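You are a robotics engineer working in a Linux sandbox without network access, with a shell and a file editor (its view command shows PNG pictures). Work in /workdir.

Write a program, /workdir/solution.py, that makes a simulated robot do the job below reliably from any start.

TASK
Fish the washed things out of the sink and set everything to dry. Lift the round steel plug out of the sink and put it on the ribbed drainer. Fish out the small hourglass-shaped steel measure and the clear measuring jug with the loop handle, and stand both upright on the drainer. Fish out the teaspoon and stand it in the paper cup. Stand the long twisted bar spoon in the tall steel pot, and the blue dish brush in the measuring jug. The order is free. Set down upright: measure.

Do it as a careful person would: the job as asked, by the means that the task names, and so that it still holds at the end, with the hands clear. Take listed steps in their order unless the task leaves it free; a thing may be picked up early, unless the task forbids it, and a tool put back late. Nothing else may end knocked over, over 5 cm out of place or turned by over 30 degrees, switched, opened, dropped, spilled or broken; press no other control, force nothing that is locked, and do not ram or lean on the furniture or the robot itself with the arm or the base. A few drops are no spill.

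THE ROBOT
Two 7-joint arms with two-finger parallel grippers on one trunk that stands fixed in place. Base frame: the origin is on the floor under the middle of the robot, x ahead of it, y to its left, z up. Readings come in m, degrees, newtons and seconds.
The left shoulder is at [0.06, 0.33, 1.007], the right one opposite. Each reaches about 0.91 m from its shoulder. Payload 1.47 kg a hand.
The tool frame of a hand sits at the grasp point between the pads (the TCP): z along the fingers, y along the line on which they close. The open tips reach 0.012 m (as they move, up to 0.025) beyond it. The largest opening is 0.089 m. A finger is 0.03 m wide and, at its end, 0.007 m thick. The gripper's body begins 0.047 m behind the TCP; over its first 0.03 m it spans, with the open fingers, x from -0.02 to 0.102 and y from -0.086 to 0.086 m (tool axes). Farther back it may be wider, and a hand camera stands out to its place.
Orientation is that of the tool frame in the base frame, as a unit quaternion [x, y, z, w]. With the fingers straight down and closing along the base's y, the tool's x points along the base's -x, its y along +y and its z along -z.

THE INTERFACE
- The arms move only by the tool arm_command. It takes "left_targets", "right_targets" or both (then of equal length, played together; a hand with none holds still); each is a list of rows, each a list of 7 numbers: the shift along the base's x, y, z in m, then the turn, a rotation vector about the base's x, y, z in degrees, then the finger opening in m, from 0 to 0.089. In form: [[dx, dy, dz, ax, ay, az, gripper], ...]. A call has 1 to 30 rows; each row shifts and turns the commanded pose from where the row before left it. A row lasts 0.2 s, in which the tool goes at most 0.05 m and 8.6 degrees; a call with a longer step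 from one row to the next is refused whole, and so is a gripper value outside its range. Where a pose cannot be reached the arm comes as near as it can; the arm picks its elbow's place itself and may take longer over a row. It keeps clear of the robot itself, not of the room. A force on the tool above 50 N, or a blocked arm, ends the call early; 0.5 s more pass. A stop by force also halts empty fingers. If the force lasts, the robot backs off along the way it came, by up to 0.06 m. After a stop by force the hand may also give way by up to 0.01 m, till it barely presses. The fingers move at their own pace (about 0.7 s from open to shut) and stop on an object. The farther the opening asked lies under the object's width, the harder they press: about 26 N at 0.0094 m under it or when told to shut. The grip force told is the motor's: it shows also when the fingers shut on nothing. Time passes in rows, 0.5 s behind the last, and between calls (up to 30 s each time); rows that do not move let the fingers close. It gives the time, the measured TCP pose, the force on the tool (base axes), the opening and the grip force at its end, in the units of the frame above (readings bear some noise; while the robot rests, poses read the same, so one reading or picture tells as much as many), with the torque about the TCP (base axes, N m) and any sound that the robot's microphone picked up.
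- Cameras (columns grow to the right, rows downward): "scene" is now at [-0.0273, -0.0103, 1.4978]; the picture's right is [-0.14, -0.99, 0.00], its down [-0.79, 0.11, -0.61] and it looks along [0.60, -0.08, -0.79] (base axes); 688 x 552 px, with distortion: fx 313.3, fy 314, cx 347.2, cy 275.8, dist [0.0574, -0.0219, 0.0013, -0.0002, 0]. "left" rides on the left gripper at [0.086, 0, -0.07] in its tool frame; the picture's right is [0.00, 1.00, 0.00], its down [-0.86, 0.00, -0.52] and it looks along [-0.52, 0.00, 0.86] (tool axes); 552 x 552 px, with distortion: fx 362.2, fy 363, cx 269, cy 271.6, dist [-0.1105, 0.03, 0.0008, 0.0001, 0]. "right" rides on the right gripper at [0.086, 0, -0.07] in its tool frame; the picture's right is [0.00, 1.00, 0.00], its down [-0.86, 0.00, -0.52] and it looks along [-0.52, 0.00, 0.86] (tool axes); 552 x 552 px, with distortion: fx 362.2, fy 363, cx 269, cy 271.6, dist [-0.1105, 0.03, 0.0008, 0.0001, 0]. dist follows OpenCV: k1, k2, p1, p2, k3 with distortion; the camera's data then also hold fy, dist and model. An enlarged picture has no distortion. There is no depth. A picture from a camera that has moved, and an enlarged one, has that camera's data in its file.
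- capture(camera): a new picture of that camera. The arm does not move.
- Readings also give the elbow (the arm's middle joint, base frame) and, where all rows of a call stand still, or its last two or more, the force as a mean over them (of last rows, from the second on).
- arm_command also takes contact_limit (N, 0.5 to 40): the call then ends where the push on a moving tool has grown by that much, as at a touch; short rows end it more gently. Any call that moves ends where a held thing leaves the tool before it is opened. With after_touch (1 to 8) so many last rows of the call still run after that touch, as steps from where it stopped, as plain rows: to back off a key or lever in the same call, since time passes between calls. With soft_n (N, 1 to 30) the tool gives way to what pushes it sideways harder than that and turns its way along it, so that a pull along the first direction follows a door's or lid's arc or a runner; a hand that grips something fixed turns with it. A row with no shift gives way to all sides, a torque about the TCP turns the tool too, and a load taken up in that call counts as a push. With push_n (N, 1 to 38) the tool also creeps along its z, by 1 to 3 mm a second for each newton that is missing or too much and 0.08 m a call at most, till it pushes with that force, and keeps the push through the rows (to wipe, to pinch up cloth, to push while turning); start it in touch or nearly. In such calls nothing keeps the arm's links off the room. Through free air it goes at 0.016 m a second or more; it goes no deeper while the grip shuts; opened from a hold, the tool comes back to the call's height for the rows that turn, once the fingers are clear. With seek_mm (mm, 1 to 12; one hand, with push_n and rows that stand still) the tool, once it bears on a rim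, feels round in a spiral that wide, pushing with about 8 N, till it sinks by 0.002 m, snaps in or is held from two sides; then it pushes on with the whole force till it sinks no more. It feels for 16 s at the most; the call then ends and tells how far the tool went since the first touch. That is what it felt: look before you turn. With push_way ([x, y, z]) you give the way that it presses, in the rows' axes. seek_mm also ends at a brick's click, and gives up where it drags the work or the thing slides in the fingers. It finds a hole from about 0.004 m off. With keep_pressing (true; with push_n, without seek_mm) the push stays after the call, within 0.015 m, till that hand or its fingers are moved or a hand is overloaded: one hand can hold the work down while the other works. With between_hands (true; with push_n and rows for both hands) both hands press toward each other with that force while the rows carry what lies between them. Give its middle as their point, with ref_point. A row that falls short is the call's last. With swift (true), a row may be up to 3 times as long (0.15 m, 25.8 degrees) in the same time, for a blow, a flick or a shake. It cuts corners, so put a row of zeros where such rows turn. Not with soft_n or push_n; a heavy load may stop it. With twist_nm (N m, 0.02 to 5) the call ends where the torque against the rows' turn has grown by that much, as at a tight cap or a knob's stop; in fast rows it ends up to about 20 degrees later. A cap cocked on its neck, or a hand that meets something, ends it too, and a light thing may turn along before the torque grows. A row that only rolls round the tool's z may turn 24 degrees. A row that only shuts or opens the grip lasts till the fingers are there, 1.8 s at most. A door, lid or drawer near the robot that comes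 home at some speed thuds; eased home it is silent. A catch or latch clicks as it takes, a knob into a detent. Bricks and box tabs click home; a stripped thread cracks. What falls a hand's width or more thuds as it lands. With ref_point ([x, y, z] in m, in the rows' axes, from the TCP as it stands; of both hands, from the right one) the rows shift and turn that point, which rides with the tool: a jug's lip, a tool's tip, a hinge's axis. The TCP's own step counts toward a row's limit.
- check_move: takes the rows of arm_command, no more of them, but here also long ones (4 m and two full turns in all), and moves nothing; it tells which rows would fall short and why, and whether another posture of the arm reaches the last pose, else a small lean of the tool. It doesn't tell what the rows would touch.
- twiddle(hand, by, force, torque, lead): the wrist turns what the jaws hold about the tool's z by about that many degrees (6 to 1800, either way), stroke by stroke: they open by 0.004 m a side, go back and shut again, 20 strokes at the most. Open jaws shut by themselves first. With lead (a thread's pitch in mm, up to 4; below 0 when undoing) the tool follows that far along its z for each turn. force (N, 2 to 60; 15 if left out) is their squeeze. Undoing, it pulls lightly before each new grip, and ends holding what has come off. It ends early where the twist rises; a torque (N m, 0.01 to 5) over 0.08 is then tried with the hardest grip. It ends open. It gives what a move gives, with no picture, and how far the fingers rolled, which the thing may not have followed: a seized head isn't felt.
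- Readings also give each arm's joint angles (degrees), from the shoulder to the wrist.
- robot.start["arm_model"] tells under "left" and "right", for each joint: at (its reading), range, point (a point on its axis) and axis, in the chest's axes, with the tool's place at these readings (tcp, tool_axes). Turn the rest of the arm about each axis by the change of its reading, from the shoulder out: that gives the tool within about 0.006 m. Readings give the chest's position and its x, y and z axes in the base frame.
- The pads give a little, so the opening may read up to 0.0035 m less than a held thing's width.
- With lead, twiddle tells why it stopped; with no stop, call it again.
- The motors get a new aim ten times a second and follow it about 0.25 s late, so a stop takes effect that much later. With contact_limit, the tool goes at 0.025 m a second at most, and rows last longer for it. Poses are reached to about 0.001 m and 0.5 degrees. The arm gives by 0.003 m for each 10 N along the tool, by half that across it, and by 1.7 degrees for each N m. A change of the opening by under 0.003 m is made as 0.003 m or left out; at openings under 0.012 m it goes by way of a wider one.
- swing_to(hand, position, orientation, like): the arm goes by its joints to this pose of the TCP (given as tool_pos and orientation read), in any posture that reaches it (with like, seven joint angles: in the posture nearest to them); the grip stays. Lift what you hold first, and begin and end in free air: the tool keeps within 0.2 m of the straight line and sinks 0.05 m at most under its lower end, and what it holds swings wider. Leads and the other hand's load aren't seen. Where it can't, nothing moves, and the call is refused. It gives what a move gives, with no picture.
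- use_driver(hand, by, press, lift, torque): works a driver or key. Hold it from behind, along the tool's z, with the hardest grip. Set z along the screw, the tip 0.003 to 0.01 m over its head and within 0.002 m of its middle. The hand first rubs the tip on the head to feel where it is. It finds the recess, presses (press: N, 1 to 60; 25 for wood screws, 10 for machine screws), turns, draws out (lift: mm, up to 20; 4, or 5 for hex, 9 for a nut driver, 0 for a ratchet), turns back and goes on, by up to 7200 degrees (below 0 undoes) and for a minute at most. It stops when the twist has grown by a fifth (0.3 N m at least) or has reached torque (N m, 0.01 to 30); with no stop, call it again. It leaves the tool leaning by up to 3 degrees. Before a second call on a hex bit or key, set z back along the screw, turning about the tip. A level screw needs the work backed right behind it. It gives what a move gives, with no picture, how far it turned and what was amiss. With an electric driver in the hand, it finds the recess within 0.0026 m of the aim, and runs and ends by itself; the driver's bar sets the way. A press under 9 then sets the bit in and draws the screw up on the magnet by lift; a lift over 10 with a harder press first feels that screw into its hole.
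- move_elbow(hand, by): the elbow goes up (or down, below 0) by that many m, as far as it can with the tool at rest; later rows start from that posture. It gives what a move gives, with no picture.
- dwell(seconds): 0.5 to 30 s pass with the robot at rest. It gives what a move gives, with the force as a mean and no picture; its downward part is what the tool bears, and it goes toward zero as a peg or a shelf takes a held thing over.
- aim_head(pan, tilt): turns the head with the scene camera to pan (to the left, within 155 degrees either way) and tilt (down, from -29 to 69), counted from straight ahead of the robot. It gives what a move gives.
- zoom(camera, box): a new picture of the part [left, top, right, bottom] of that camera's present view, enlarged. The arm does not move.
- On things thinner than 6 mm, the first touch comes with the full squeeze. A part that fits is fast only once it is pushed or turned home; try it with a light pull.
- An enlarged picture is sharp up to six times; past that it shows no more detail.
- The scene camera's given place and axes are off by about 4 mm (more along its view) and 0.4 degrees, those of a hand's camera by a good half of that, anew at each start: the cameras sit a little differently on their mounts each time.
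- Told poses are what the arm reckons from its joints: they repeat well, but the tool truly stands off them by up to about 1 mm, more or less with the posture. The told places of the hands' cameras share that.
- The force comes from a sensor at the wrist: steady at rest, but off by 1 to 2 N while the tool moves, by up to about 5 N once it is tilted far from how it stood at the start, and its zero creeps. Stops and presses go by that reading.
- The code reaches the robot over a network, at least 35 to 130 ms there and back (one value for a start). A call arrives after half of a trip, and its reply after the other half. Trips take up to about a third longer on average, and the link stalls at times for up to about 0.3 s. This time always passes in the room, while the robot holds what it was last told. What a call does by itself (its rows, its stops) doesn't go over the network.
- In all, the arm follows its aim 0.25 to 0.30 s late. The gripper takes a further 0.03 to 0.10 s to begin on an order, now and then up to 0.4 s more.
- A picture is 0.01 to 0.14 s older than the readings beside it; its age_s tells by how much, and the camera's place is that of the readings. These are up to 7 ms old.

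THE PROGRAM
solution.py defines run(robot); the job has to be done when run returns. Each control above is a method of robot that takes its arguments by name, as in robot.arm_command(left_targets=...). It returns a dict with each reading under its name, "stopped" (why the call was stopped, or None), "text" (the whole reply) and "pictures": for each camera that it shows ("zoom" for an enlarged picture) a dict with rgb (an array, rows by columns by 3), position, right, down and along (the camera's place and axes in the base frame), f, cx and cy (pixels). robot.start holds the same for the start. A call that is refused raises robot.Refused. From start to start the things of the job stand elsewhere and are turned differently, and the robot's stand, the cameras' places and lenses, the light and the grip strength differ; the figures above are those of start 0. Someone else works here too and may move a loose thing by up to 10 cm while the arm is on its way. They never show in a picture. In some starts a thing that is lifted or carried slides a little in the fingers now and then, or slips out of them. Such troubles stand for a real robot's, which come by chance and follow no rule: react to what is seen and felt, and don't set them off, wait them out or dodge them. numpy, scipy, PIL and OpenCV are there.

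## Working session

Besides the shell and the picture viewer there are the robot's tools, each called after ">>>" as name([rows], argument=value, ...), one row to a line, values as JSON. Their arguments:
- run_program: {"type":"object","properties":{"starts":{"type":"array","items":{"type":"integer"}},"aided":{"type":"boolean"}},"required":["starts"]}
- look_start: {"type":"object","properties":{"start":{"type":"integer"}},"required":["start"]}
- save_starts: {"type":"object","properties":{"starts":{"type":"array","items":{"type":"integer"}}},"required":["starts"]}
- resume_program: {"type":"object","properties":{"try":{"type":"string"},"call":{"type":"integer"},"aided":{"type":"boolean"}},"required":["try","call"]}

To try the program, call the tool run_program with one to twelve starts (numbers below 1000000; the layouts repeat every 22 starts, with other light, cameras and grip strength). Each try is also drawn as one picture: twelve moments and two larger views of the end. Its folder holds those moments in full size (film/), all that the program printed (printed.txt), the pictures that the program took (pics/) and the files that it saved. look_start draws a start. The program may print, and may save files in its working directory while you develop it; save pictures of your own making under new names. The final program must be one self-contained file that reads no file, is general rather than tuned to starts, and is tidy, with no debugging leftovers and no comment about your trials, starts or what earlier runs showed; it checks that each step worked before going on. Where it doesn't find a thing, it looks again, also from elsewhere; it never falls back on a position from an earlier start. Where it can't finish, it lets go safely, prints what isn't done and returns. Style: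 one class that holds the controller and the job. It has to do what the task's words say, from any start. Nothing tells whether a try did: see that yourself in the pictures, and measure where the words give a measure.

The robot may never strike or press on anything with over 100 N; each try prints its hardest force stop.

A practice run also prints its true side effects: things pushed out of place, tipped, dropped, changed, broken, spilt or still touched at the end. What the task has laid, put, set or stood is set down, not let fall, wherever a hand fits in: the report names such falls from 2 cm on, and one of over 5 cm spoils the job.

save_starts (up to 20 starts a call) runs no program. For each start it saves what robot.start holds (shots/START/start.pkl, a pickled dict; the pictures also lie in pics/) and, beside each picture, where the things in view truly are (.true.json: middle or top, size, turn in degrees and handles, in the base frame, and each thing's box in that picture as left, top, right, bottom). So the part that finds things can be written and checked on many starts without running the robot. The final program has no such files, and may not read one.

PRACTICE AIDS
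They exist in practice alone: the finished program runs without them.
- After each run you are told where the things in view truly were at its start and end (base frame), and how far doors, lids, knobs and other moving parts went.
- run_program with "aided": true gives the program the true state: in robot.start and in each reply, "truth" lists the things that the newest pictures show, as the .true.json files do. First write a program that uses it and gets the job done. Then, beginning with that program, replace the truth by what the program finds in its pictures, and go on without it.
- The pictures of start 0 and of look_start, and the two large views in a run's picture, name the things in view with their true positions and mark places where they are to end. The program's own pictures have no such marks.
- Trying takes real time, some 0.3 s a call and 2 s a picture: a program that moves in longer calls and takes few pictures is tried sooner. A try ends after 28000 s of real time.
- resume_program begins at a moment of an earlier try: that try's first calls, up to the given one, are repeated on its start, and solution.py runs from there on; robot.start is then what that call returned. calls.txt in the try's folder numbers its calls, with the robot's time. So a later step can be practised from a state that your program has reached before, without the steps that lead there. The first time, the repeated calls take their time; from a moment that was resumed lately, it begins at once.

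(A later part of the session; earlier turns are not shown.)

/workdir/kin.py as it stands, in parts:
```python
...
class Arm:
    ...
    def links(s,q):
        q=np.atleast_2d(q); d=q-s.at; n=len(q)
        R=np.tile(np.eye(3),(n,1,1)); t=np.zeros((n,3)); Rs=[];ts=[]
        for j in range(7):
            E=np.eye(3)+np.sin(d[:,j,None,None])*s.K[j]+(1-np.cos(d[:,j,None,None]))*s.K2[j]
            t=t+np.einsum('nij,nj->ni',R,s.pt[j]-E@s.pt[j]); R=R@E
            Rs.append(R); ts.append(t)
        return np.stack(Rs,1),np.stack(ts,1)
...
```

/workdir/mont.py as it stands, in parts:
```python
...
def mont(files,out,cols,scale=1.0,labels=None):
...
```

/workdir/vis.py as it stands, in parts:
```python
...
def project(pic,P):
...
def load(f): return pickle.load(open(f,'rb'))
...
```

View /workdir/v/a.png

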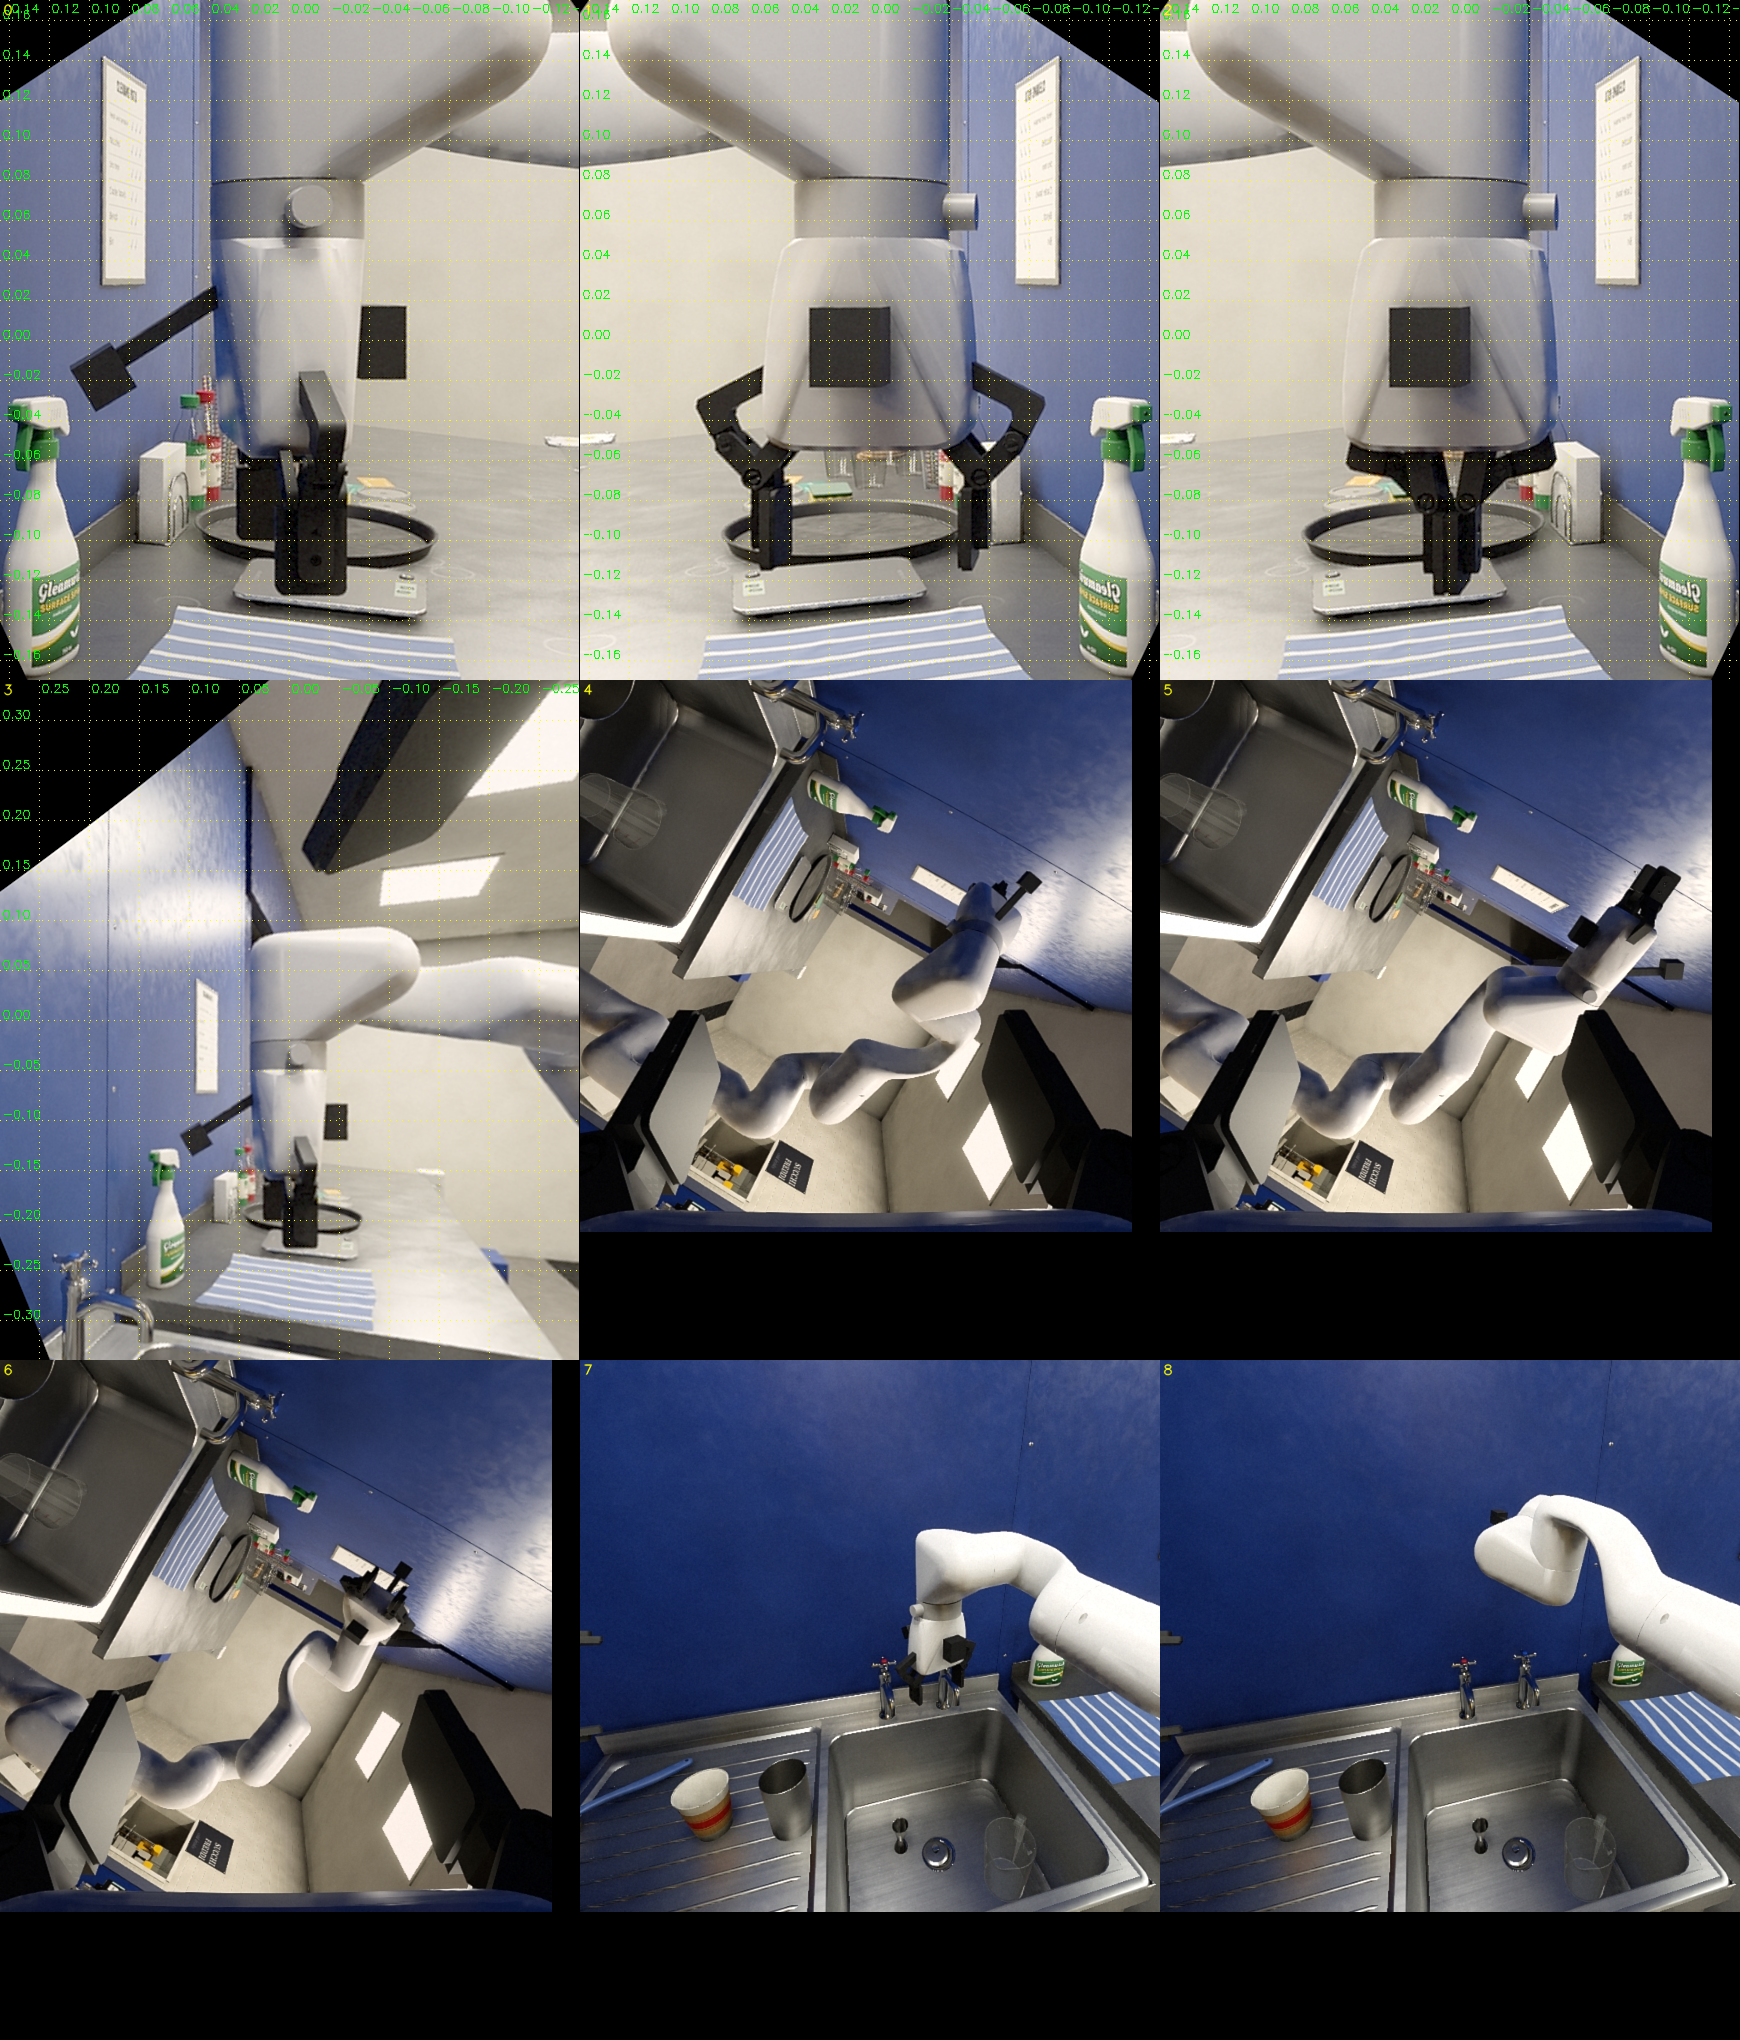

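```bash
cd /workdir
cat > t1.py <<'E'
from vis import *; from mont import mont; from kin import *
R0='runs/005_start2/'
st=load('shots/2/start.pkl')
def chain(a,b,r,n): return [(*(np.array(a)+(np.array(b)-np.array(a))*t),r) for t in np.linspace(0,1,n)]
S={1:chain((0,0.05,0),(0,0.03,0.12),0.06,3),
2:chain((0,0,0.18),(0.0525,-0.06,0.293),0.058,3),
3:chain((0.0525,0.03,0.293),(-0.025,0,0.33),0.055,2)+chain((-0.025,0,0.39),(-0.025,0,0.45),0.048,2),
4:chain((-0.025,0,0.49),(-0.025,0,0.49),0.045,1)+chain((-0.025,-0.03,0.53),(-0.025,-0.05,0.6355),0.043,3),
5:chain((-0.025,0.0,0.6355),(-0.025,0.035,0.6355),0.045,2)+chain((-0.101,0,0.63),(-0.101,0,0.70),0.043,2)+[(-0.063,0.015,0.645,0.045)]}
ims=[]
def ov(pic,h,qd,st):
    a=Arm(st,h); Rz_,tz=a.links(np.zeros(7)); R,t=a.links(np.radians(qd))
    im=(255*(pic['rgb']/255.)**0.7).astype(np.uint8); im=cv2.resize(im,None,fx=1.5,fy=1.5)
    for j,L in S.items():
        for x,y,z,r in L:
            P=a.pt[0]+[x,y*(1 if h=='right' else -1),z]; P=R[0,j]@(Rz_[0,j].T@(P-tz[0,j]))+t[0,j]
            u=np.cross(P-pic['position'],[0.1,0.2,1]); u/=np.linalg.norm(u); v=np.cross(P-pic['position'],u); v/=np.linalg.norm(v)
            th=np.linspace(0,6.283,30)[:,None]
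            if (P-pic['position'])@pic['along']<0.1: continue
            uv=project(pic,P+r*(np.cos(th)*u+np.sin(th)*v))*1.5
            cv2.polylines(im,[uv.astype(np.int32)],True,[(0,0,0),(255,0,0),(0,200,0),(0,0,255),(255,0,255),(255,128,0)][j],1)
    return im[...,::-1]
for f in ('l3','l5','s0','s3'):
    d=load(R0+f+'.pkl'); im=ov(d['pic'],'right',d['state']['right_joint angles'],st)
    ims.append(im[100:750,200:850] if f[0]=='l' else im[100:750,380:1030])
s3=load('shots/3/start.pkl'); ims.append(ov(s3['pictures']['scene'],'left',s3['left_joint angles'],s3)[:650,:650])
s3=load('shots/0/start.pkl'); ims.append(ov(s3['pictures']['scene'],'left',s3['left_joint angles'],s3)[:650,:650])
mont(ims,'v/a.png',3,0.9)
E
python3 t1.py
```

```text
(no output)
```

View /workdir/v/a.png

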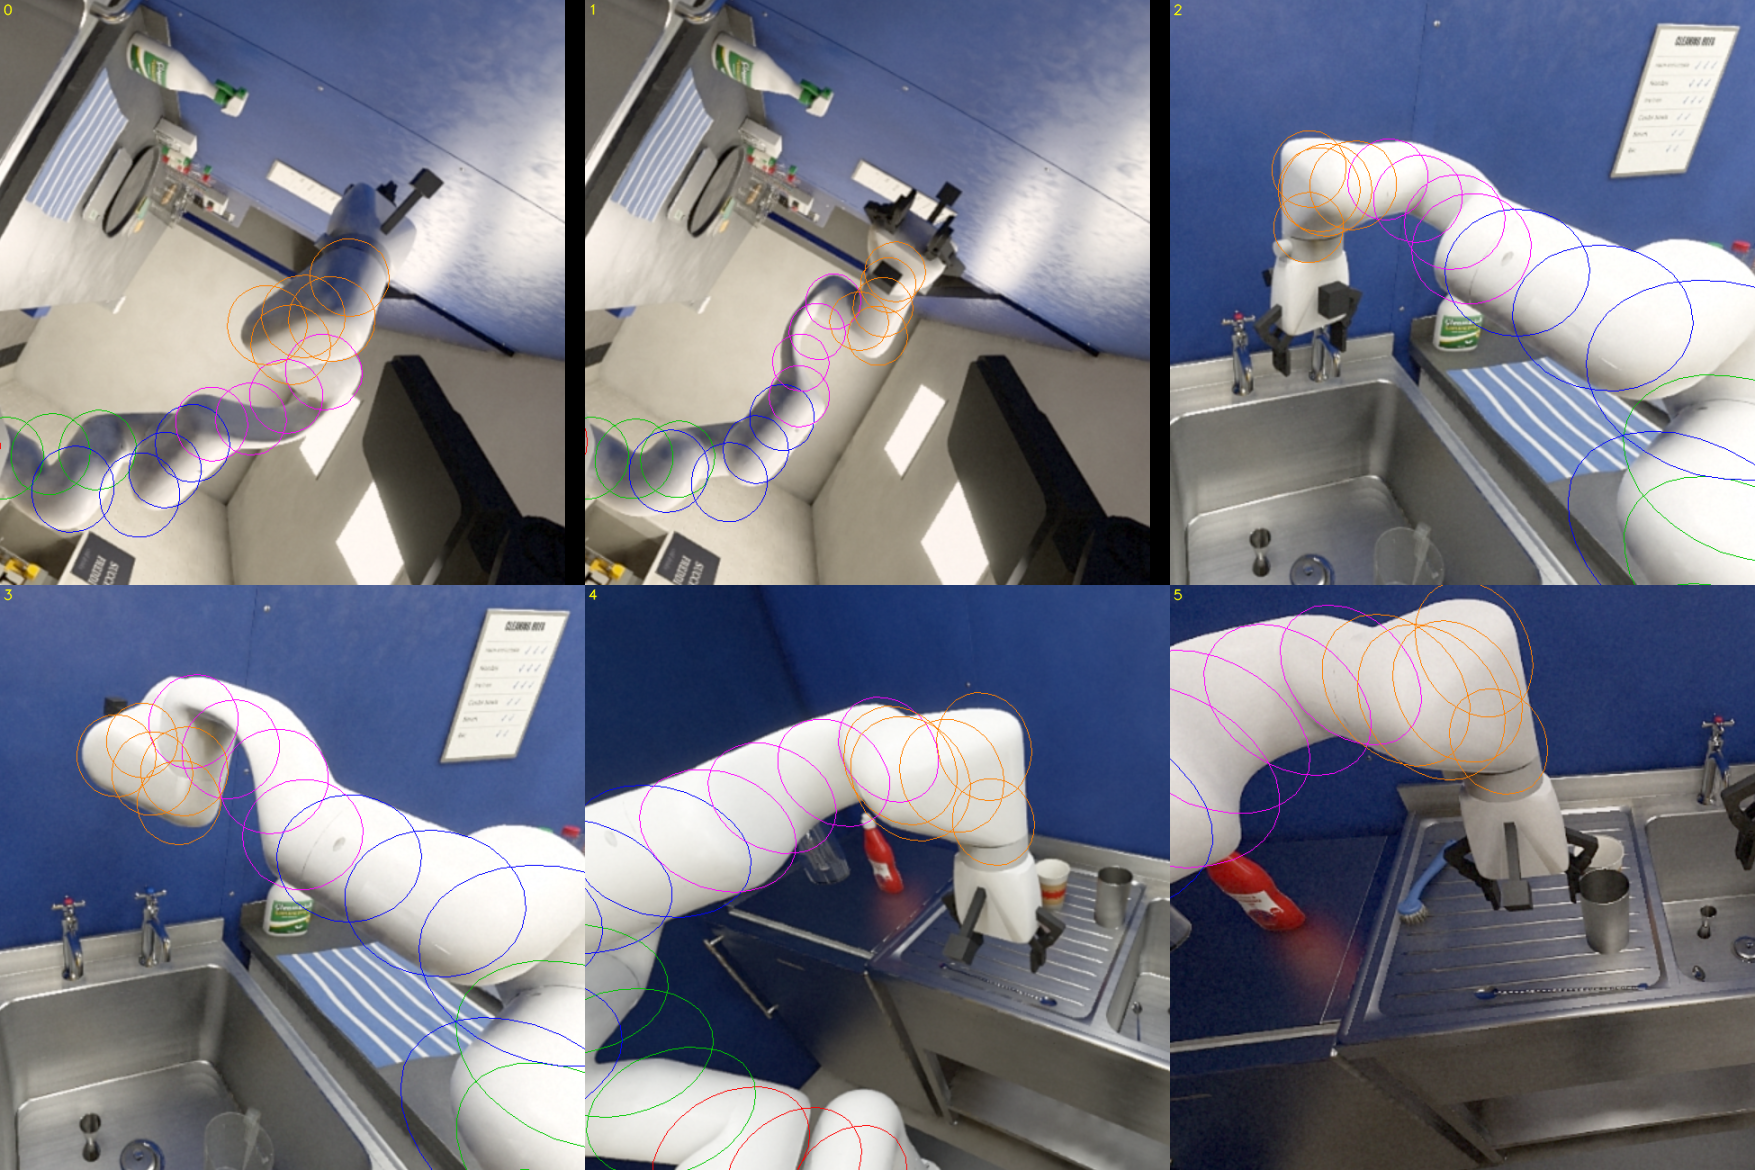

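```bash
mkdir -p /workdir/src; cd /workdir
cat > src/a_head.py <<'E'
"""Fish the washed things out of the sink and set everything to dry.

The things are found by matching the edges of simple shape models in pictures from
several places. Grips, set-down places and arm paths are planned against a clearance
model of the robot, the sink and the things. Every step is checked by eye and by touch.
"""
import cv2
import numpy as np
from scipy.spatial.transform import Rotation

HANDS = ('left', 'right')
X, Y, Z = np.eye(3)
OPEN = 0.089

# The sink unit, in its own frame: the origin lies under the middle of the drainer.
FLOOR, DRAINER, DECK = 0.617, 0.895, 0.912
BASIN_MIDDLE, BASIN_HALF = np.array([-0.025, -0.523]), np.array([0.229, 0.247])
DRAINER_HALF = np.array([0.255, 0.23])
FRONT, BACK = -0.308, 0.295
TAP = [((0.265, 0, 0.9), (0.265, 0, 1.05), 0.022, 0.022), ((0.265, 0, 1.05), (0.265, 0, 1.09), 0.035, 0.035),
       ((0.265, 0, 1.0), (0.135, 0, 1.0), 0.03, 0.03)]
TAPS = [(np.add(a, (0, y, 0)), np.add(b, (0, y, 0)), ra, rb) for y in (-0.433, -0.613) for a, b, ra, rb in TAP]

# Balls that cover the right arm with all joints at zero: link, place from the shoulder, radius.
ARM_BALLS = np.array([
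    (0, 0, 0, -0.2, 0.065), (0, 0, 0, -0.1, 0.06), (0, 0, 0, 0, 0.06),
    (1, 0, 0.05, 0, 0.06), (1, 0, 0.04, 0.06, 0.06), (1, 0, 0.02, 0.12, 0.06),
    (2, 0, 0, 0.18, 0.058), (2, 0.026, 0.02, 0.24, 0.06), (2, 0.052, 0.03, 0.293, 0.058),
    (3, 0.052, -0.06, 0.293, 0.058), (3, -0.01, -0.02, 0.33, 0.058), (3, -0.025, 0, 0.38, 0.05),
    (3, -0.025, 0, 0.42, 0.048), (3, -0.025, 0, 0.46, 0.048),
    (4, -0.025, -0.008, 0.495, 0.046), (4, -0.025, -0.035, 0.535, 0.045), (4, -0.025, -0.048, 0.585, 0.043),
    (4, -0.025, -0.052, 0.636, 0.044),
    (5, -0.025, 0, 0.636, 0.046), (5, -0.025, 0.038, 0.636, 0.046), (5, -0.063, 0.015, 0.645, 0.048),
    (5, -0.101, 0, 0.625, 0.046), (5, -0.101, 0, 0.66, 0.043), (5, -0.101, 0, 0.695, 0.043)])
# Balls that cover the gripper's body and its camera, in the tool frame: place, radius.
BODY_BALLS = np.array(
    [(0, 0, -0.165, 0.041), (0, 0.045, -0.165, 0.014), (0, -0.045, -0.165, 0.014),
     (0.093, 0, -0.082, 0.02), (0.068, 0, -0.1, 0.011), (0.048, 0, -0.114, 0.011)]
    + [(0, y * s, z, r) for s in (-1, 1) for y, z, r in
       ((0.011, -0.063, 0.023), (0.034, -0.061, 0.021), (0.024, -0.09, 0.031), (0.012, -0.125, 0.038))]
    + [(-0.043, y, z, 0.016) for y in (-0.01, 0.01) for z in (-0.089, -0.108)])
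HEAD_BALLS = np.array([(-0.07, 0, 1.5, 0.11)] + [(-0.1, 0, z, 0.05) for z in np.arange(0.8, 1.45, 0.08)])
CAMERA_PLACE = np.array([0.086, 0, -0.07])
CAMERA_AXES = np.array([[0, 1, 0], [-0.8556, 0, -0.5176], [-0.5176, 0, 0.8556]]).T
PARKED = np.radians([-35, -30, 0, 85, 0, 110, 0])
E
cat > src/c_helpers.py <<'E'


def turn(vector):
    """Rotation matrices for rotation vectors of any leading shape."""
    vector = np.asarray(vector, float)
    return Rotation.from_rotvec(vector.reshape(-1, 3)).as_matrix().reshape(vector.shape[:-1] + (3, 3))


def about(axis, degrees):
    return turn(np.radians(degrees)[..., None] * axis)


def frame(axes=np.eye(3), place=np.zeros(3)):
    """Poses as 4 x 4 matrices."""
    axes, place = np.asarray(axes, float), np.asarray(place, float)
    out = np.zeros(np.broadcast_shapes(axes.shape[:-2], place.shape[:-1]) + (4, 4))
    out[..., :3, :3], out[..., :3, 3], out[..., 3, 3] = axes, place, 1
    return out


def shifted(poses, shift):
    return frame(poses[..., :3, :3], poses[..., :3, 3] + shift)


def carry(poses, points):
    """Points (m, 3) as placed by each of the poses: (..., m, 3)."""
    return points @ np.swapaxes(poses[..., :3, :3], -1, -2) + poses[..., None, :3, 3]


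def gap(start, end):
    """Shifts and rotation vectors that lead from poses to poses."""
    swing = end[..., :3, :3] @ np.swapaxes(start[..., :3, :3], -1, -2)
    spin = Rotation.from_quat(quaternions(swing.reshape(-1, 3, 3))).as_rotvec()
    return end[..., :3, 3] - start[..., :3, 3], spin.reshape(swing.shape[:-1])


def quaternions(m):
    """Unnormalised quaternions of rotation matrices, cheaper than scipy's checked conversion."""
    trace = np.trace(m, axis1=1, axis2=2)
    k = np.empty((len(m), 4, 4))
    k[:, :3, :3] = m + m.transpose(0, 2, 1) + (1 - trace)[:, None, None] * np.eye(3)
    k[:, 3, :3] = k[:, :3, 3] = m[:, [2, 0, 1], [1, 2, 0]] - m[:, [1, 2, 0], [2, 0, 1]]
    k[:, 3, 3] = 1 + trace
    return k[np.arange(len(m)), np.argmax(np.diagonal(k, axis1=1, axis2=2), 1)]


def norm(v):
    return np.sqrt(np.einsum('...i,...i', v, v))


def unit(v):
    return v / np.maximum(norm(v), 1e-9)[..., None]


def grid(*ranges):
    """All combinations of the values, as one flat array per range."""
    return [g.ravel() for g in np.meshgrid(*ranges, indexing='ij')]


def corner(a, b):
    """Signed distance to the region where both signed distances are negative."""
    return np.hypot(np.maximum(a, 0), np.maximum(b, 0)) + np.minimum(np.maximum(a, b), 0)


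def outside_box(xy, half, rounding):
    return corner(np.abs(xy[..., 0]) - half[0] + rounding, np.abs(xy[..., 1]) - half[1] + rounding) - rounding


def cone_distance(points, cones):
    """Signed distance from points to solid cut cones, each given by its two ends and their radii."""
    best = np.full(points.shape[:-1], np.inf)
    for a, b, ra, rb in cones:
        axis = np.subtract(b, a)
        length, offset = norm(axis), points - a
        along = offset @ (axis / length)
        radial = np.sqrt(np.maximum(np.einsum('...i,...i', offset, offset) - along ** 2, 0))
        radius = ra + (rb - ra) * np.clip(along / length, 0, 1)
        best = np.minimum(best, corner(radial - radius, np.abs(along - length / 2) - length / 2))
    return best


def ring(axis, count):
    """Unit vectors all round an axis."""
    u = unit(np.cross(axis, X if abs(axis[0]) < 0.7 else Z))
    angle = np.linspace(0, 2 * np.pi, count, endpoint=False)[:, None]
    return np.cos(angle) * u + np.sin(angle) * np.cross(axis, u)


def cone_balls(cones):
    """Balls (place, radius) that cover cones: a chain for a thin one, hoops for a wide one."""
    balls = []
    for a, b, ra, rb in cones:
        axis = np.subtract(b, a)
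        for t in np.linspace(0, 1, 2 + int(norm(axis) / 0.03)):
            middle, radius = a + t * axis, ra + t * (rb - ra)
            if max(ra, rb) < 0.016:
                balls.append((*middle, radius))
            else:
                balls += [(*p, 0.003) for p in middle + (radius - 0.003) * ring(unit(axis), 6 + int(radius / 0.012))]
    return np.array(balls)


def finger_reach(opening):
    """How far the finger tips stand beyond the TCP."""
    return np.sqrt(0.0547 ** 2 - (opening / 2 - 0.0085) ** 2) - 0.0292


def finger_balls(opening):
    tip, half = finger_reach(opening), opening / 2
    pads = [(x, half + r, tip - back, r) for x in (-0.01, 0.01) for back, r in ((0.005, 0.005), (0.018, 0.008))]
    links = [(0, half + 0.011, tip - 0.042, 0.015), (0, 0.043 + 0.72 * half, -0.045 - 0.5 * half, 0.013)]
    return np.array([(x, y * s, z, r) for x, y, z, r in pads + links for s in (-1, 1)])


def ball_gaps(a, ra, b, rb):
    """Least gap between two sets of balls, for each entry of the leading axis."""
    square = (a * a).sum(-1)[..., :, None] + (b * b).sum(-1)[..., None, :] - 2 * a @ np.swapaxes(b, -1, -2)
    return (np.sqrt(np.maximum(square, 0)) - ra[:, None] - rb).min((-1, -2))
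E
cat > src/e_motion.py <<'E'


class Setback(Exception):
    """A step did not go as planned."""


class SinkJob:
    """The controller of the robot and the job that it does."""

    def __init__(self, robot):
        self.robot = robot
        self.state = robot.start
        self.random = np.random.default_rng(1)
        self.arms = {hand: self.arm_model(hand) for hand in HANDS}
        self.opening = {hand: OPEN for hand in HANDS}
        self.load = {hand: None for hand in HANDS}
        self.sink = None
        self.things = {}
        self.done = set()

    # ---------------------------------------------------------------- readings

    def call(self, control, **arguments):
        try:
            reply = getattr(self.robot, control)(**arguments)
        except self.robot.Refused as refusal:
            raise Setback(f'{control} was refused: {refusal}') from refusal
        self.state = {**self.state, **reply}
        return reply

    def joints(self, hand):
        return np.radians(self.state[hand + '_joint angles'])

    def tool(self, hand):
        return frame(Rotation.from_quat(self.state[hand + '_orientation']).as_matrix(), self.state[hand + '_tool_pos'])

    def width(self, hand):
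        return self.state[hand + '_grip_width']

    # -------------------------------------------------------------- kinematics

    def arm_model(self, hand):
        """Joint axes, tool pose and covering balls of an arm with all joints at zero."""
        told = self.state['arm_model'][hand]
        chest = frame(np.transpose(self.state['chest axes']), self.state['chest position'])
        arm = {'point': carry(chest, np.array(told['point'])), 'axis': unit(np.array(told['axis']) @ chest[:3, :3].T)}
        links = self.link_poses(arm, -np.radians([told['at']]))[0]
        axes = Rotation.from_matrix(np.transpose(told['tool_axes'])).as_matrix()
        arm = {'point': carry(links, arm['point'])[range(7), range(7)],
               'axis': np.einsum('jab,jb->ja', links[:, :3, :3], arm['axis']),
               'tool': links[6] @ chest @ frame(axes, told['tcp']), 'range': np.radians(told['range']).T}
        arm['side'] = np.sign(arm['axis'][0, 2])
        arm['balls'] = arm['point'][0] + ARM_BALLS[:, 1:4] * (1, arm['side'], 1)
        return arm

    @staticmethod
    def link_poses(arm, q):
        cross = np.cross(np.eye(3), arm['axis'][:, None])
        axes = np.eye(3) + np.sin(q)[..., None, None] * cross + (1 - np.cos(q))[..., None, None] * (cross @ cross)
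        links = frame(axes, arm['point'] - np.einsum('njab,jb->nja', axes, arm['point']))
        for j in range(1, 7):
            links[:, j] = links[:, j - 1] @ links[:, j]
        return links

    def tool_at(self, hand, q):
        return self.link_poses(self.arms[hand], np.atleast_2d(q))[:, 6] @ self.arms[hand]['tool']

    def solve(self, hand, goals, q, rounds, ease=np.ones(7)):
        """Damped least-squares steps from postures q towards tool poses; gives postures and whether they do."""
        arm, scale = self.arms[hand], np.array([1, 1, 1, 0.3, 0.3, 0.3])
        low, high = arm['range']
        for step in range(rounds + 1):
            links = self.link_poses(arm, q)
            tools = links[:, 6] @ arm['tool']
            miss = np.concatenate(gap(tools, goals), 1) * scale
            if step == rounds:
                break
            axes = np.einsum('njab,jb->nja', links[:, :, :3, :3], arm['axis'])
            points = np.einsum('njab,jb->nja', links[:, :, :3, :3], arm['point']) + links[:, :, :3, 3]
            rates = np.concatenate([np.cross(axes, tools[:, None, :3, 3] - points), axes], 2) * scale * ease[:, None]
            normal = rates.transpose(0, 2, 1) @ rates + (2e-5 + 0.05 * norm(miss) ** 2)[:, None, None] * np.eye(6)
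            change = (rates @ np.linalg.solve(normal, miss[..., None]))[..., 0] * ease
            q = q + change * np.minimum(1, 0.6 / np.maximum(np.abs(change).max(1, keepdims=True), 1e-9))
            q[:, 1::2] = np.clip(q[:, 1::2], low[1::2], high[1::2])
            q[:, ::2] = (q[:, ::2] + np.pi) % (2 * np.pi) - np.pi
        within = np.all((q > low + 0.2) & (q < high - 0.2), 1) & (q[:, 3] > 0.4)
        return q, within & (norm(miss) < 0.001)

    def postures(self, hand, goals):
        """Postures that reach the tool poses, elbow up or to a side, with the index of the pose for each."""
        arm = self.arms[hand]
        wrist = goals[:, :3, 3] - 0.247 * goals[:, :3, 2] - arm['point'][0]
        index, elbow = grid(np.flatnonzero(norm(wrist) < 0.72), (0, -0.7, 0.7))
        bearing = arm['side'] * np.arctan2(wrist[index, 1], wrist[index, 0])
        q = np.tile(np.radians([0, 15, 0, 85, 0, 60, 0.0]), (len(index), 1))
        q[:, 0], q[:, 2] = bearing - elbow, elbow
        if not len(index):
            return q, index
        q, good = self.solve(hand, goals[index], q, 16, np.array([1, 1, 0.3, 1, 1, 1, 1]))
        good &= np.abs(q[:, 0]) < 1.9
        return q[good], index[good]

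    @staticmethod
    def strain(q):
        """How awkward postures are: twisted, stretched or near the ends of the joints."""
        beyond = np.maximum(np.abs(np.degrees(q) - (0, 0, 0, 92, 0, 70, 0)) - (70, 70, 45, 48, 80, 60, 125), 0)
        return ((beyond / (40, 30, 60, 20, 60, 40, 30)) ** 2).sum(1) + 0.1 * q[:, 2] ** 2 + 0.05 * q[:, 4] ** 2

    # --------------------------------------------------------------- clearance

    def room_distance(self, points):
        """Distance from points to the sink unit, the wall, the taps and whatever stands beside the unit."""
        if self.sink is None:
            return np.minimum(corner(0.16 - points[..., 0], points[..., 2] - 1.06), 0.72 - points[..., 0])
        p = (points - self.sink[:3, 3]) @ self.sink[:3, :3]
        x, y, z = p[..., 0], p[..., 1], p[..., 2]
        slope = 0.02 * np.clip(z - FLOOR, 0, DECK - FLOOR)
        in_basin = np.maximum(slope - outside_box(p[..., :2] - BASIN_MIDDLE, BASIN_HALF, 0.05), 0)
        on_drainer = np.maximum(0.006 - outside_box(p[..., :2], DRAINER_HALF, 0.02), 0)
        deck = corner(np.where(x < FRONT, FRONT - x, in_basin + on_drainer - 1e-3), z - DECK)
        deck = np.where((in_basin + on_drainer > 0) | (x < FRONT), deck, z - DECK)
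        ground = np.where(x < FRONT, np.inf, z - np.where(in_basin > 0, FLOOR, DRAINER))
        beside = corner(np.maximum(0.62 - np.abs(y + 0.25), FRONT + 0.1 - x), z - 1.2)
        counter = corner(np.maximum(y + 0.81, FRONT - 0.1 - x), z - 0.94)
        return np.minimum.reduce([deck, ground, beside, counter, BACK - x, cone_distance(p, TAPS)])

    def robot_balls(self, hand, q, opening=None, load=None):
        """Balls of the arm, the gripper's body, the fingers and a load, in this order."""
        arm = self.arms[hand]
        links = self.link_poses(arm, np.atleast_2d(q))
        own = links[:, ARM_BALLS[:, 0].astype(int)]
        places = np.einsum('nmab,mb->nma', own[..., :3, :3], arm['balls']) + own[..., :3, 3]
        tools = links[:, 6] @ arm['tool']
        riding = np.vstack([BODY_BALLS, finger_balls(self.opening[hand] if opening is None else opening)])
        places, radii = [places, carry(tools, riding[:, :3])], [ARM_BALLS[:, 4], riding[:, 3]]
        if load:
            places.append(carry(tools @ load[1], BALLS[load[0]][:, :3]))
            radii.append(BALLS[load[0]][:, 3])
        return np.concatenate(places, 1), np.concatenate(radii)

    def clearance(self, hand, q, opening=None, load=None, near=None, alone=False):
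        """The least gap to anything in each posture.

        With near (a thing's name, or True) the working end, which is the load or else the
        fingers, may touch that thing and the ground. With alone, the other arm is left out.
        """
        places, radii = self.robot_balls(hand, q, opening, load)
        body, fingers = len(ARM_BALLS), len(ARM_BALLS) + len(BODY_BALLS)
        free_end = len(radii) - len(BALLS[load[0]]) if load else fingers
        raised = places.copy()
        if near:
            raised[:, fingers:, 2] += 0.03
        least = (self.room_distance(raised[:, 6:]) - radii[6:]).min(1)
        for name, pose in self.things.items():
            if not load or name != load[0]:
                reach = slice(14, free_end if name == near else None)
                local = (places[:, reach] - pose[:3, 3]) @ pose[:3, :3]
                least = np.minimum(least, (cone_distance(local, SHAPES[name]) - radii[reach]).min(1))
        selves = [ball_gaps(places[:, body:], radii[body:], places[:, :16], radii[:16]) + 0.01,
                  ball_gaps(places[:, 18:body], radii[18:body], places[:, :8], radii[:8]),
                  ball_gaps(places[:, 6:], radii[6:], HEAD_BALLS[:, :3], HEAD_BALLS[:, 3])]
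        other = self.other(hand)
        other_places, other_radii = self.robot_balls(other, PARKED if alone else self.joints(other),
                                                     load=self.load[other])
        selves.append(ball_gaps(places[:, 6:], radii[6:], other_places, other_radii) - 0.02)
        return np.minimum.reduce([least] + selves)

    @staticmethod
    def other(hand):
        return HANDS[1 - HANDS.index(hand)]

    def along_line(self, hand, q, goals, **how):
        """Follows straight tool paths from postures q; gives the end postures and the least gap on each."""
        start = self.tool_at(hand, q)
        shift, spin = gap(start, goals)
        steps = 1 + int(max(norm(shift).max() / 0.025, norm(spin).max() / 0.12))
        least = np.full(len(q), np.inf)
        for t in np.arange(1, steps + 1) / steps:
            before = q
            q, good = self.solve(hand, frame(turn(spin * t) @ start[:, :3, :3], start[:, :3, 3] + shift * t), q, 3)
            good &= np.abs(q - before).max(1) < 0.35
            least = np.minimum(least, np.where(good, self.clearance(hand, q, **how), -1))
        return q, least

    # ------------------------------------------------------------------ motion

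    def route(self, hand, start, goal, margin):
        """Postures that lead from start to goal with the margin kept: two random trees, then short cuts."""
        load = self.load[hand]
        ends = np.array([start, goal])
        at_ends = self.clearance(hand, ends, load=load) - 0.002
        lever = np.array([0.7, 0.7, 0.5, 0.6, 0.3, 0.35, 0.2])

        def free_part(a, b):
            q = a + (b - a) * np.linspace(0, 1, 2 + int(np.abs(b - a) @ lever / 0.025))[1:, None]
            need = np.minimum(margin, (at_ends + 0.08 * norm((q[:, None] - ends) * lever)).min(1))
            return q[np.cumprod(self.clearance(hand, q, load=load) >= need).astype(bool)], len(q)

        def free(a, b):
            part, whole = free_part(a, b)
            return len(part) == whole

        def grow(tree, target):
            parent = np.argmin(norm((np.array([node for node, _ in tree]) - target) * lever))
            part, whole = free_part(tree[parent][0], target)
            if len(part) == whole or len(part) > 2:
                tree.append((part[-1 if len(part) == whole else -2], parent))
            return len(part) == whole

        def branch(tree):
            nodes, index = [], len(tree) - 1
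            while index is not None:
                nodes.append(tree[index][0])
                index = tree[index][1]
            return nodes

        if free(start, goal):
            return [goal]
        trees = [(start, None)], [(goal, None)]
        low, high = self.arms[hand]['range']
        for count in range(400):
            target = start + (goal - start) * self.random.random() + self.random.normal(0, 0.25 + count / 600, 7)
            target[[1, 3]] -= 0.2 * self.random.random(2)
            target = np.clip(target, np.maximum(low + 0.25, (-2, -2, -2, 0.4, -3, -3, -3)), high - 0.25)
            grow(trees[count % 2], target)
            if grow(trees[1 - count % 2], trees[count % 2][-1][0]):
                break
        else:
            return None
        path = branch(trees[0])[::-1] + branch(trees[1])[1:]
        for _ in range(3):
            path = [q for a, b in zip(path, path[1:]) for q in np.linspace(a, b, 4, endpoint=False)] + [goal]
            kept = [0]
            while kept[-1] < len(path) - 1:
                kept.append(next((j for j in range(len(path) - 1, kept[-1] + 1, -1) if free(path[kept[-1]], path[j])),
                                 kept[-1] + 1))
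            path = [path[j] for j in kept]
        return path[1:]

    def swing(self, hand, goal):
        """Takes the arm through free air to a posture, in legs short enough to be run as planned."""
        for _ in range(4):
            path = next(filter(None, (self.route(hand, self.joints(hand), goal, margin)
                                      for margin in (0.045, 0.028, 0.015))), None)
            if path is None:
                raise Setback(f'no free way for the {hand} arm')
            try:
                while path:
                    if self.swing_leg(hand, path[0]):
                        path.pop(0)
                return
            except Setback as setback:
                if 'refused' not in str(setback):
                    raise
        raise Setback(f'the {hand} arm will not swing there')

    def swing_leg(self, hand, goal):
        """Swings as far towards a posture as the tool's way stays nearly straight; tells if it is there."""
        start = self.joints(hand)
        for share in (1, 1 / 2, 1 / 3, 1 / 5, 1 / 8):
            q = np.linspace(start, start + share * (goal - start), 12)
            tools = self.tool_at(hand, q)
            way = tools[:, :3, 3]
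            if (norm(way - np.linspace(way[0], way[-1], 12)).max() < 0.08
                    and way[:, 2].min() > min(way[0, 2], way[-1, 2]) - 0.025):
                break
        reply = self.call('swing_to', hand=hand, position=way[-1].tolist(), like=np.degrees(q[-1]).tolist(),
                          orientation=Rotation.from_matrix(tools[-1, :3, :3]).as_quat().tolist())
        if reply['stopped']:
            raise Setback(f"the {hand} arm stopped: {reply['stopped']}")
        return share == 1

    def glide(self, hand, goal, step=0.025, touch=None):
        """Moves the tool straight to a pose; with touch (newtons) it stops at a contact and tells so."""
        shift, spin = gap(self.tool(hand), goal)
        count = 1 + int(max(norm(shift) / step, norm(spin) / 0.08))
        row = [*map(float, shift / count), *map(float, np.degrees(spin) / count), self.opening[hand]]
        for first in range(0, count, 30):
            rows = {hand + '_targets': [row] * min(30, count - first)}
            reply = self.call('arm_command', **rows, **({'contact_limit': touch} if touch else {}))
            if reply['stopped']:
                if touch and 'contact' in reply['stopped']:
                    return True
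                raise Setback(f"the {hand} arm stopped: {reply['stopped']}")
        return False

    def set_fingers(self, hand, opening):
        self.opening[hand] = float(opening)
        self.call('arm_command', **{hand + '_targets': [[0, 0, 0, 0, 0, 0, self.opening[hand]]] * 2})

    def park(self, hand):
        if norm(self.tool(hand)[:3, 3] - self.tool_at(hand, PARKED)[0, :3, 3]) > 0.02:
            self.swing(hand, PARKED)
E
cat > src/b_shapes.py <<'E'

# The things as cut cones (two ends, two radii). Each stands or lies on z = 0; x points to its bowl, head or handle.
SHAPES = {
    'plug': [((0, 0, 0), (0, 0, 0.012), 0.034, 0.034), ((0, 0, 0.012), (0, 0, 0.027), 0.009, 0.009)],
    'measure': [((0, 0, 0), (0, 0, 0.038), 0.019, 0.008), ((0, 0, 0.038), (0, 0, 0.088), 0.008, 0.022)],
    'jug': [((0, 0, 0), (0, 0, 0.145), 0.048, 0.06), ((0.09, 0, 0.03), (0.09, 0, 0.135), 0.012, 0.012),
            ((-0.055, 0, 0.125), (-0.06, 0, 0.145), 0.004, 0.012)],
    'cup': [((0, 0, 0), (0, 0, 0.112), 0.03, 0.045)],
    'pot': [((0, 0, 0), (0, 0, 0.13), 0.039, 0.042)],
    'teaspoon': [((-0.07, 0, 0.005), (0.025, 0, 0.01), 0.005, 0.003), ((0.035, 0, 0.007), (0.06, 0, 0.007), 0.012, 0.012)],
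    'bar spoon': [((-0.145, 0, 0.003), (0.11, 0, 0.003), 0.003, 0.003), ((0.115, 0, 0.004), (0.135, 0, 0.004), 0.01, 0.01)],
    'brush': [((-0.12, 0, 0.008), (0.08, 0, 0.028), 0.01, 0.008), ((0.1, 0, 0), (0.1, 0, 0.039), 0.025, 0.021)],
}
E
cat > src/d_derived.py <<'E'


BALLS = {name: cone_balls(cones) for name, cones in SHAPES.items()}
E
cat > src/f_look.py <<'E'

    # ----------------------------------------------------------------- looking

    def blocked(self, eye, points, balls):
        """Whether the balls hide each of the points from an eye."""
        places, radii = balls
        rays = points - eye
        along = np.clip((rays @ (places - eye).T) / (rays * rays).sum(1)[:, None], 0, 1)
        return (norm(eye + along[..., None] * rays[:, None] - places) < radii).any(1)

    def vantage(self, target, distance, way, hands=HANDS, unlike=()):
        """Takes a free hand to where its camera sees the target from about that distance and way."""
        lean, bearing, roll, share = grid((0, 14, 28), range(0, 360, 60), range(0, 360, 45), (1, 0.8))
        keep = (lean > 0) | (bearing == 0)
        lean, bearing, roll, share = lean[keep], bearing[keep], roll[keep], share[keep]
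        base = Rotation.align_vectors([-unit(np.array(way, float))], [Z])[0].as_matrix()
        sight = base @ about(Z, bearing) @ about(Y, lean) @ about(Z, roll - bearing)
        eyes = target - (distance * share)[:, None] * sight[:, :, 2]
        axes = sight @ about(X, np.array(-7.0)) @ CAMERA_AXES.T
        goals = frame(axes, eyes - axes @ CAMERA_PLACE)
        rays = eyes[:, None] + (target - eyes)[:, None] * np.linspace(0, 0.85, 12)[:, None]
        price = (lean / 20) ** 2 + 4 * (1 - share) + 150 * np.maximum(0.03 - self.room_distance(rays)[:, :9].min(1), 0)
        for name, pose in self.things.items():
            if norm((pose[:3, 3] - target)[:2]) > 0.03:
                price += 3 * (cone_distance((rays - pose[:3, 3]) @ pose[:3, :3], SHAPES[name]).min(1) < 0.02)
        for eye in unlike:
            price += 4 * np.maximum(1 - norm(unit(eyes - target) - unit(eye - target)) / 0.35, 0)
        options = []
        for hand in hands:
            q, index = self.postures(hand, goals)
            if self.load[hand] or not len(q):
                continue
            other = self.other(hand)
            room = self.clearance(hand, q, OPEN, alone=not self.load[other])
            cost = price[index] + self.strain(q) + 0.25 * norm(q - self.joints(hand)) + 40 * np.maximum(0.06 - room, 0)
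            if self.load[other]:
                places, radii = self.robot_balls(other, self.joints(other))
                count = len(ARM_BALLS) + len(BODY_BALLS)
                cost += 5 * self.blocked(target, eyes[index], (places[0, :count], radii[:count] + 0.01))
            options += [(cost[i], hand, q[i]) for i in np.argsort(cost + 100 * (room < 0.03))[:3] if room[i] >= 0.03]
        for _, hand, q in sorted(options, key=lambda option: option[0]):
            try:
                if not self.load[self.other(hand)]:
                    self.park(self.other(hand))
                if self.opening[hand] < OPEN:
                    self.set_fingers(hand, OPEN)
                self.swing(hand, q)
                return hand
            except Setback as setback:
                print('looking from elsewhere:', setback)
        return None
E
cat > dev_common.py <<'E'

import pickle, time
NAMES={'plug':'plug','spirit measure':'measure','measuring jug':'jug','paper cup':'cup','steel pot':'pot','teaspoon':'teaspoon','bar spoon':'bar spoon','dish brush':'brush'}
def truth_poses(truth,out):
    for t in truth or []:
        if t['name']=='steel sink drainer': out['sink']=frame(np.eye(3),[t['top'][0],t['top'][1],0])
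        if t['name']=='paper cup' and 'top' in t and 'cup' not in out: out['cup']=frame(np.eye(3),[*t['top'][:2],DRAINER])
        if t['name']=='spoon pot' and 'pot' not in out: out['pot']=frame(np.eye(3),[*t['top'][:2],DRAINER])
        if t['name'] in NAMES and 'centre' in t:
            n=NAMES[t['name']]; R=about(Z,np.array(t['yaw'])); p=np.array([*t['centre'][:2],t['foot_top_z'][0]])
            if n=='jug': p=p-0.015*R[:,0]
            if n=='brush' and abs(p[2]-DRAINER)<0.005: p[2]=DRAINER
            out[n]=frame(R,p); out['raw '+n]=t
    return out
E
cat > e4.py <<'E'
def project(pic,P):
    v=np.asarray(P,float)-pic['position']; z=v@pic['along']
    x=v@pic['right']/z; y=v@pic['down']/z
    k1,k2,p1,p2,k3=pic['dist']; r2=x*x+y*y; g=1+k1*r2+k2*r2*r2
    return np.array([pic['cx']+pic['f']*x*g,pic['cy']+pic['fy']*y*g])
def run(robot):
    j=SinkJob(robot); T=truth_poses(robot.start['truth'],{})
    def save(name,p): pickle.dump(dict(pic=p,state={k:v for k,v in j.state.items() if k not in('pictures','text')},truth=T),open(name+'.pkl','wb'))
    t0=time.time()
    for h in HANDS: j.park(h)
    r=j.call('capture',camera='scene'); truth_poses(r['truth'],T); save('scene',r['pictures']['scene'])
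    j.sink=T['sink']; j.things={n:T[n] for n in SHAPES if n in T}
    def shot(name,target,dist,way,size):
        h=j.vantage(np.array(target),dist,way)
        print(name,h,np.round(np.degrees(j.joints(h))) if h else None,round(time.time()-t0,1),j.state['time_s'])
        if h is None: return
        pic=j.call('capture',camera=h)['pictures'][h]; uv=project(pic,target); d=np.linalg.norm(pic['position']-target); s=max(46,size/d*pic['f'])
        save(name+'_full',pic)
        try: save(name,j.call('zoom',camera=h,box=[int(max(0,uv[0]-s)),int(max(0,uv[1]-s)),int(min(551,uv[0]+s)),int(min(551,uv[1]+s))])['pictures']['zoom'])
        except Setback as e: print(e)
    for n,size,z in (('teaspoon',0.085,0.005),('brush',0.14,0.02),('bar spoon',0.16,0.0),('plug',0.05,0.012),('measure',0.06,0.045),('jug',0.12,0.07),('cup',0.08,0.06),('pot',0.08,0.06)):
        P=T[n]; c=P[:3,3]+Z*z
        mid=T['sink'][:3,3]+([0,-0.523,0] if c[2]<0.8 else [-0.3,0,0])
        side=P[:3,1]*np.sign((mid-c)@P[:3,1]) if n not in('plug','measure','cup','pot') else unit((mid-c)*[1,1,0]+[0,0.02,0])
        shot(n.replace(' ','')+'_top',c,0.3,Z,size)
        shot(n.replace(' ','')+'_side',c,0.25,side*(2.2 if c[2]>0.8 else 1.3)+Z,size)
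    D=T['sink'][:3,3]
    shot('tap',D+[0.2,-0.433,1.0],0.4,[-0.3,1,0.4],0.15)
    shot('deck',D+[-0.25,-0.25,0.9],0.3,[0.2,1,0.7],0.12)
    shot('deck2',D+[-0.25,-0.25,0.9],0.3,[0,0,1],0.12)
E
cat src/[a-f]_*.py dev_common.py e4.py > solution.py
```

```text
(no output)
```

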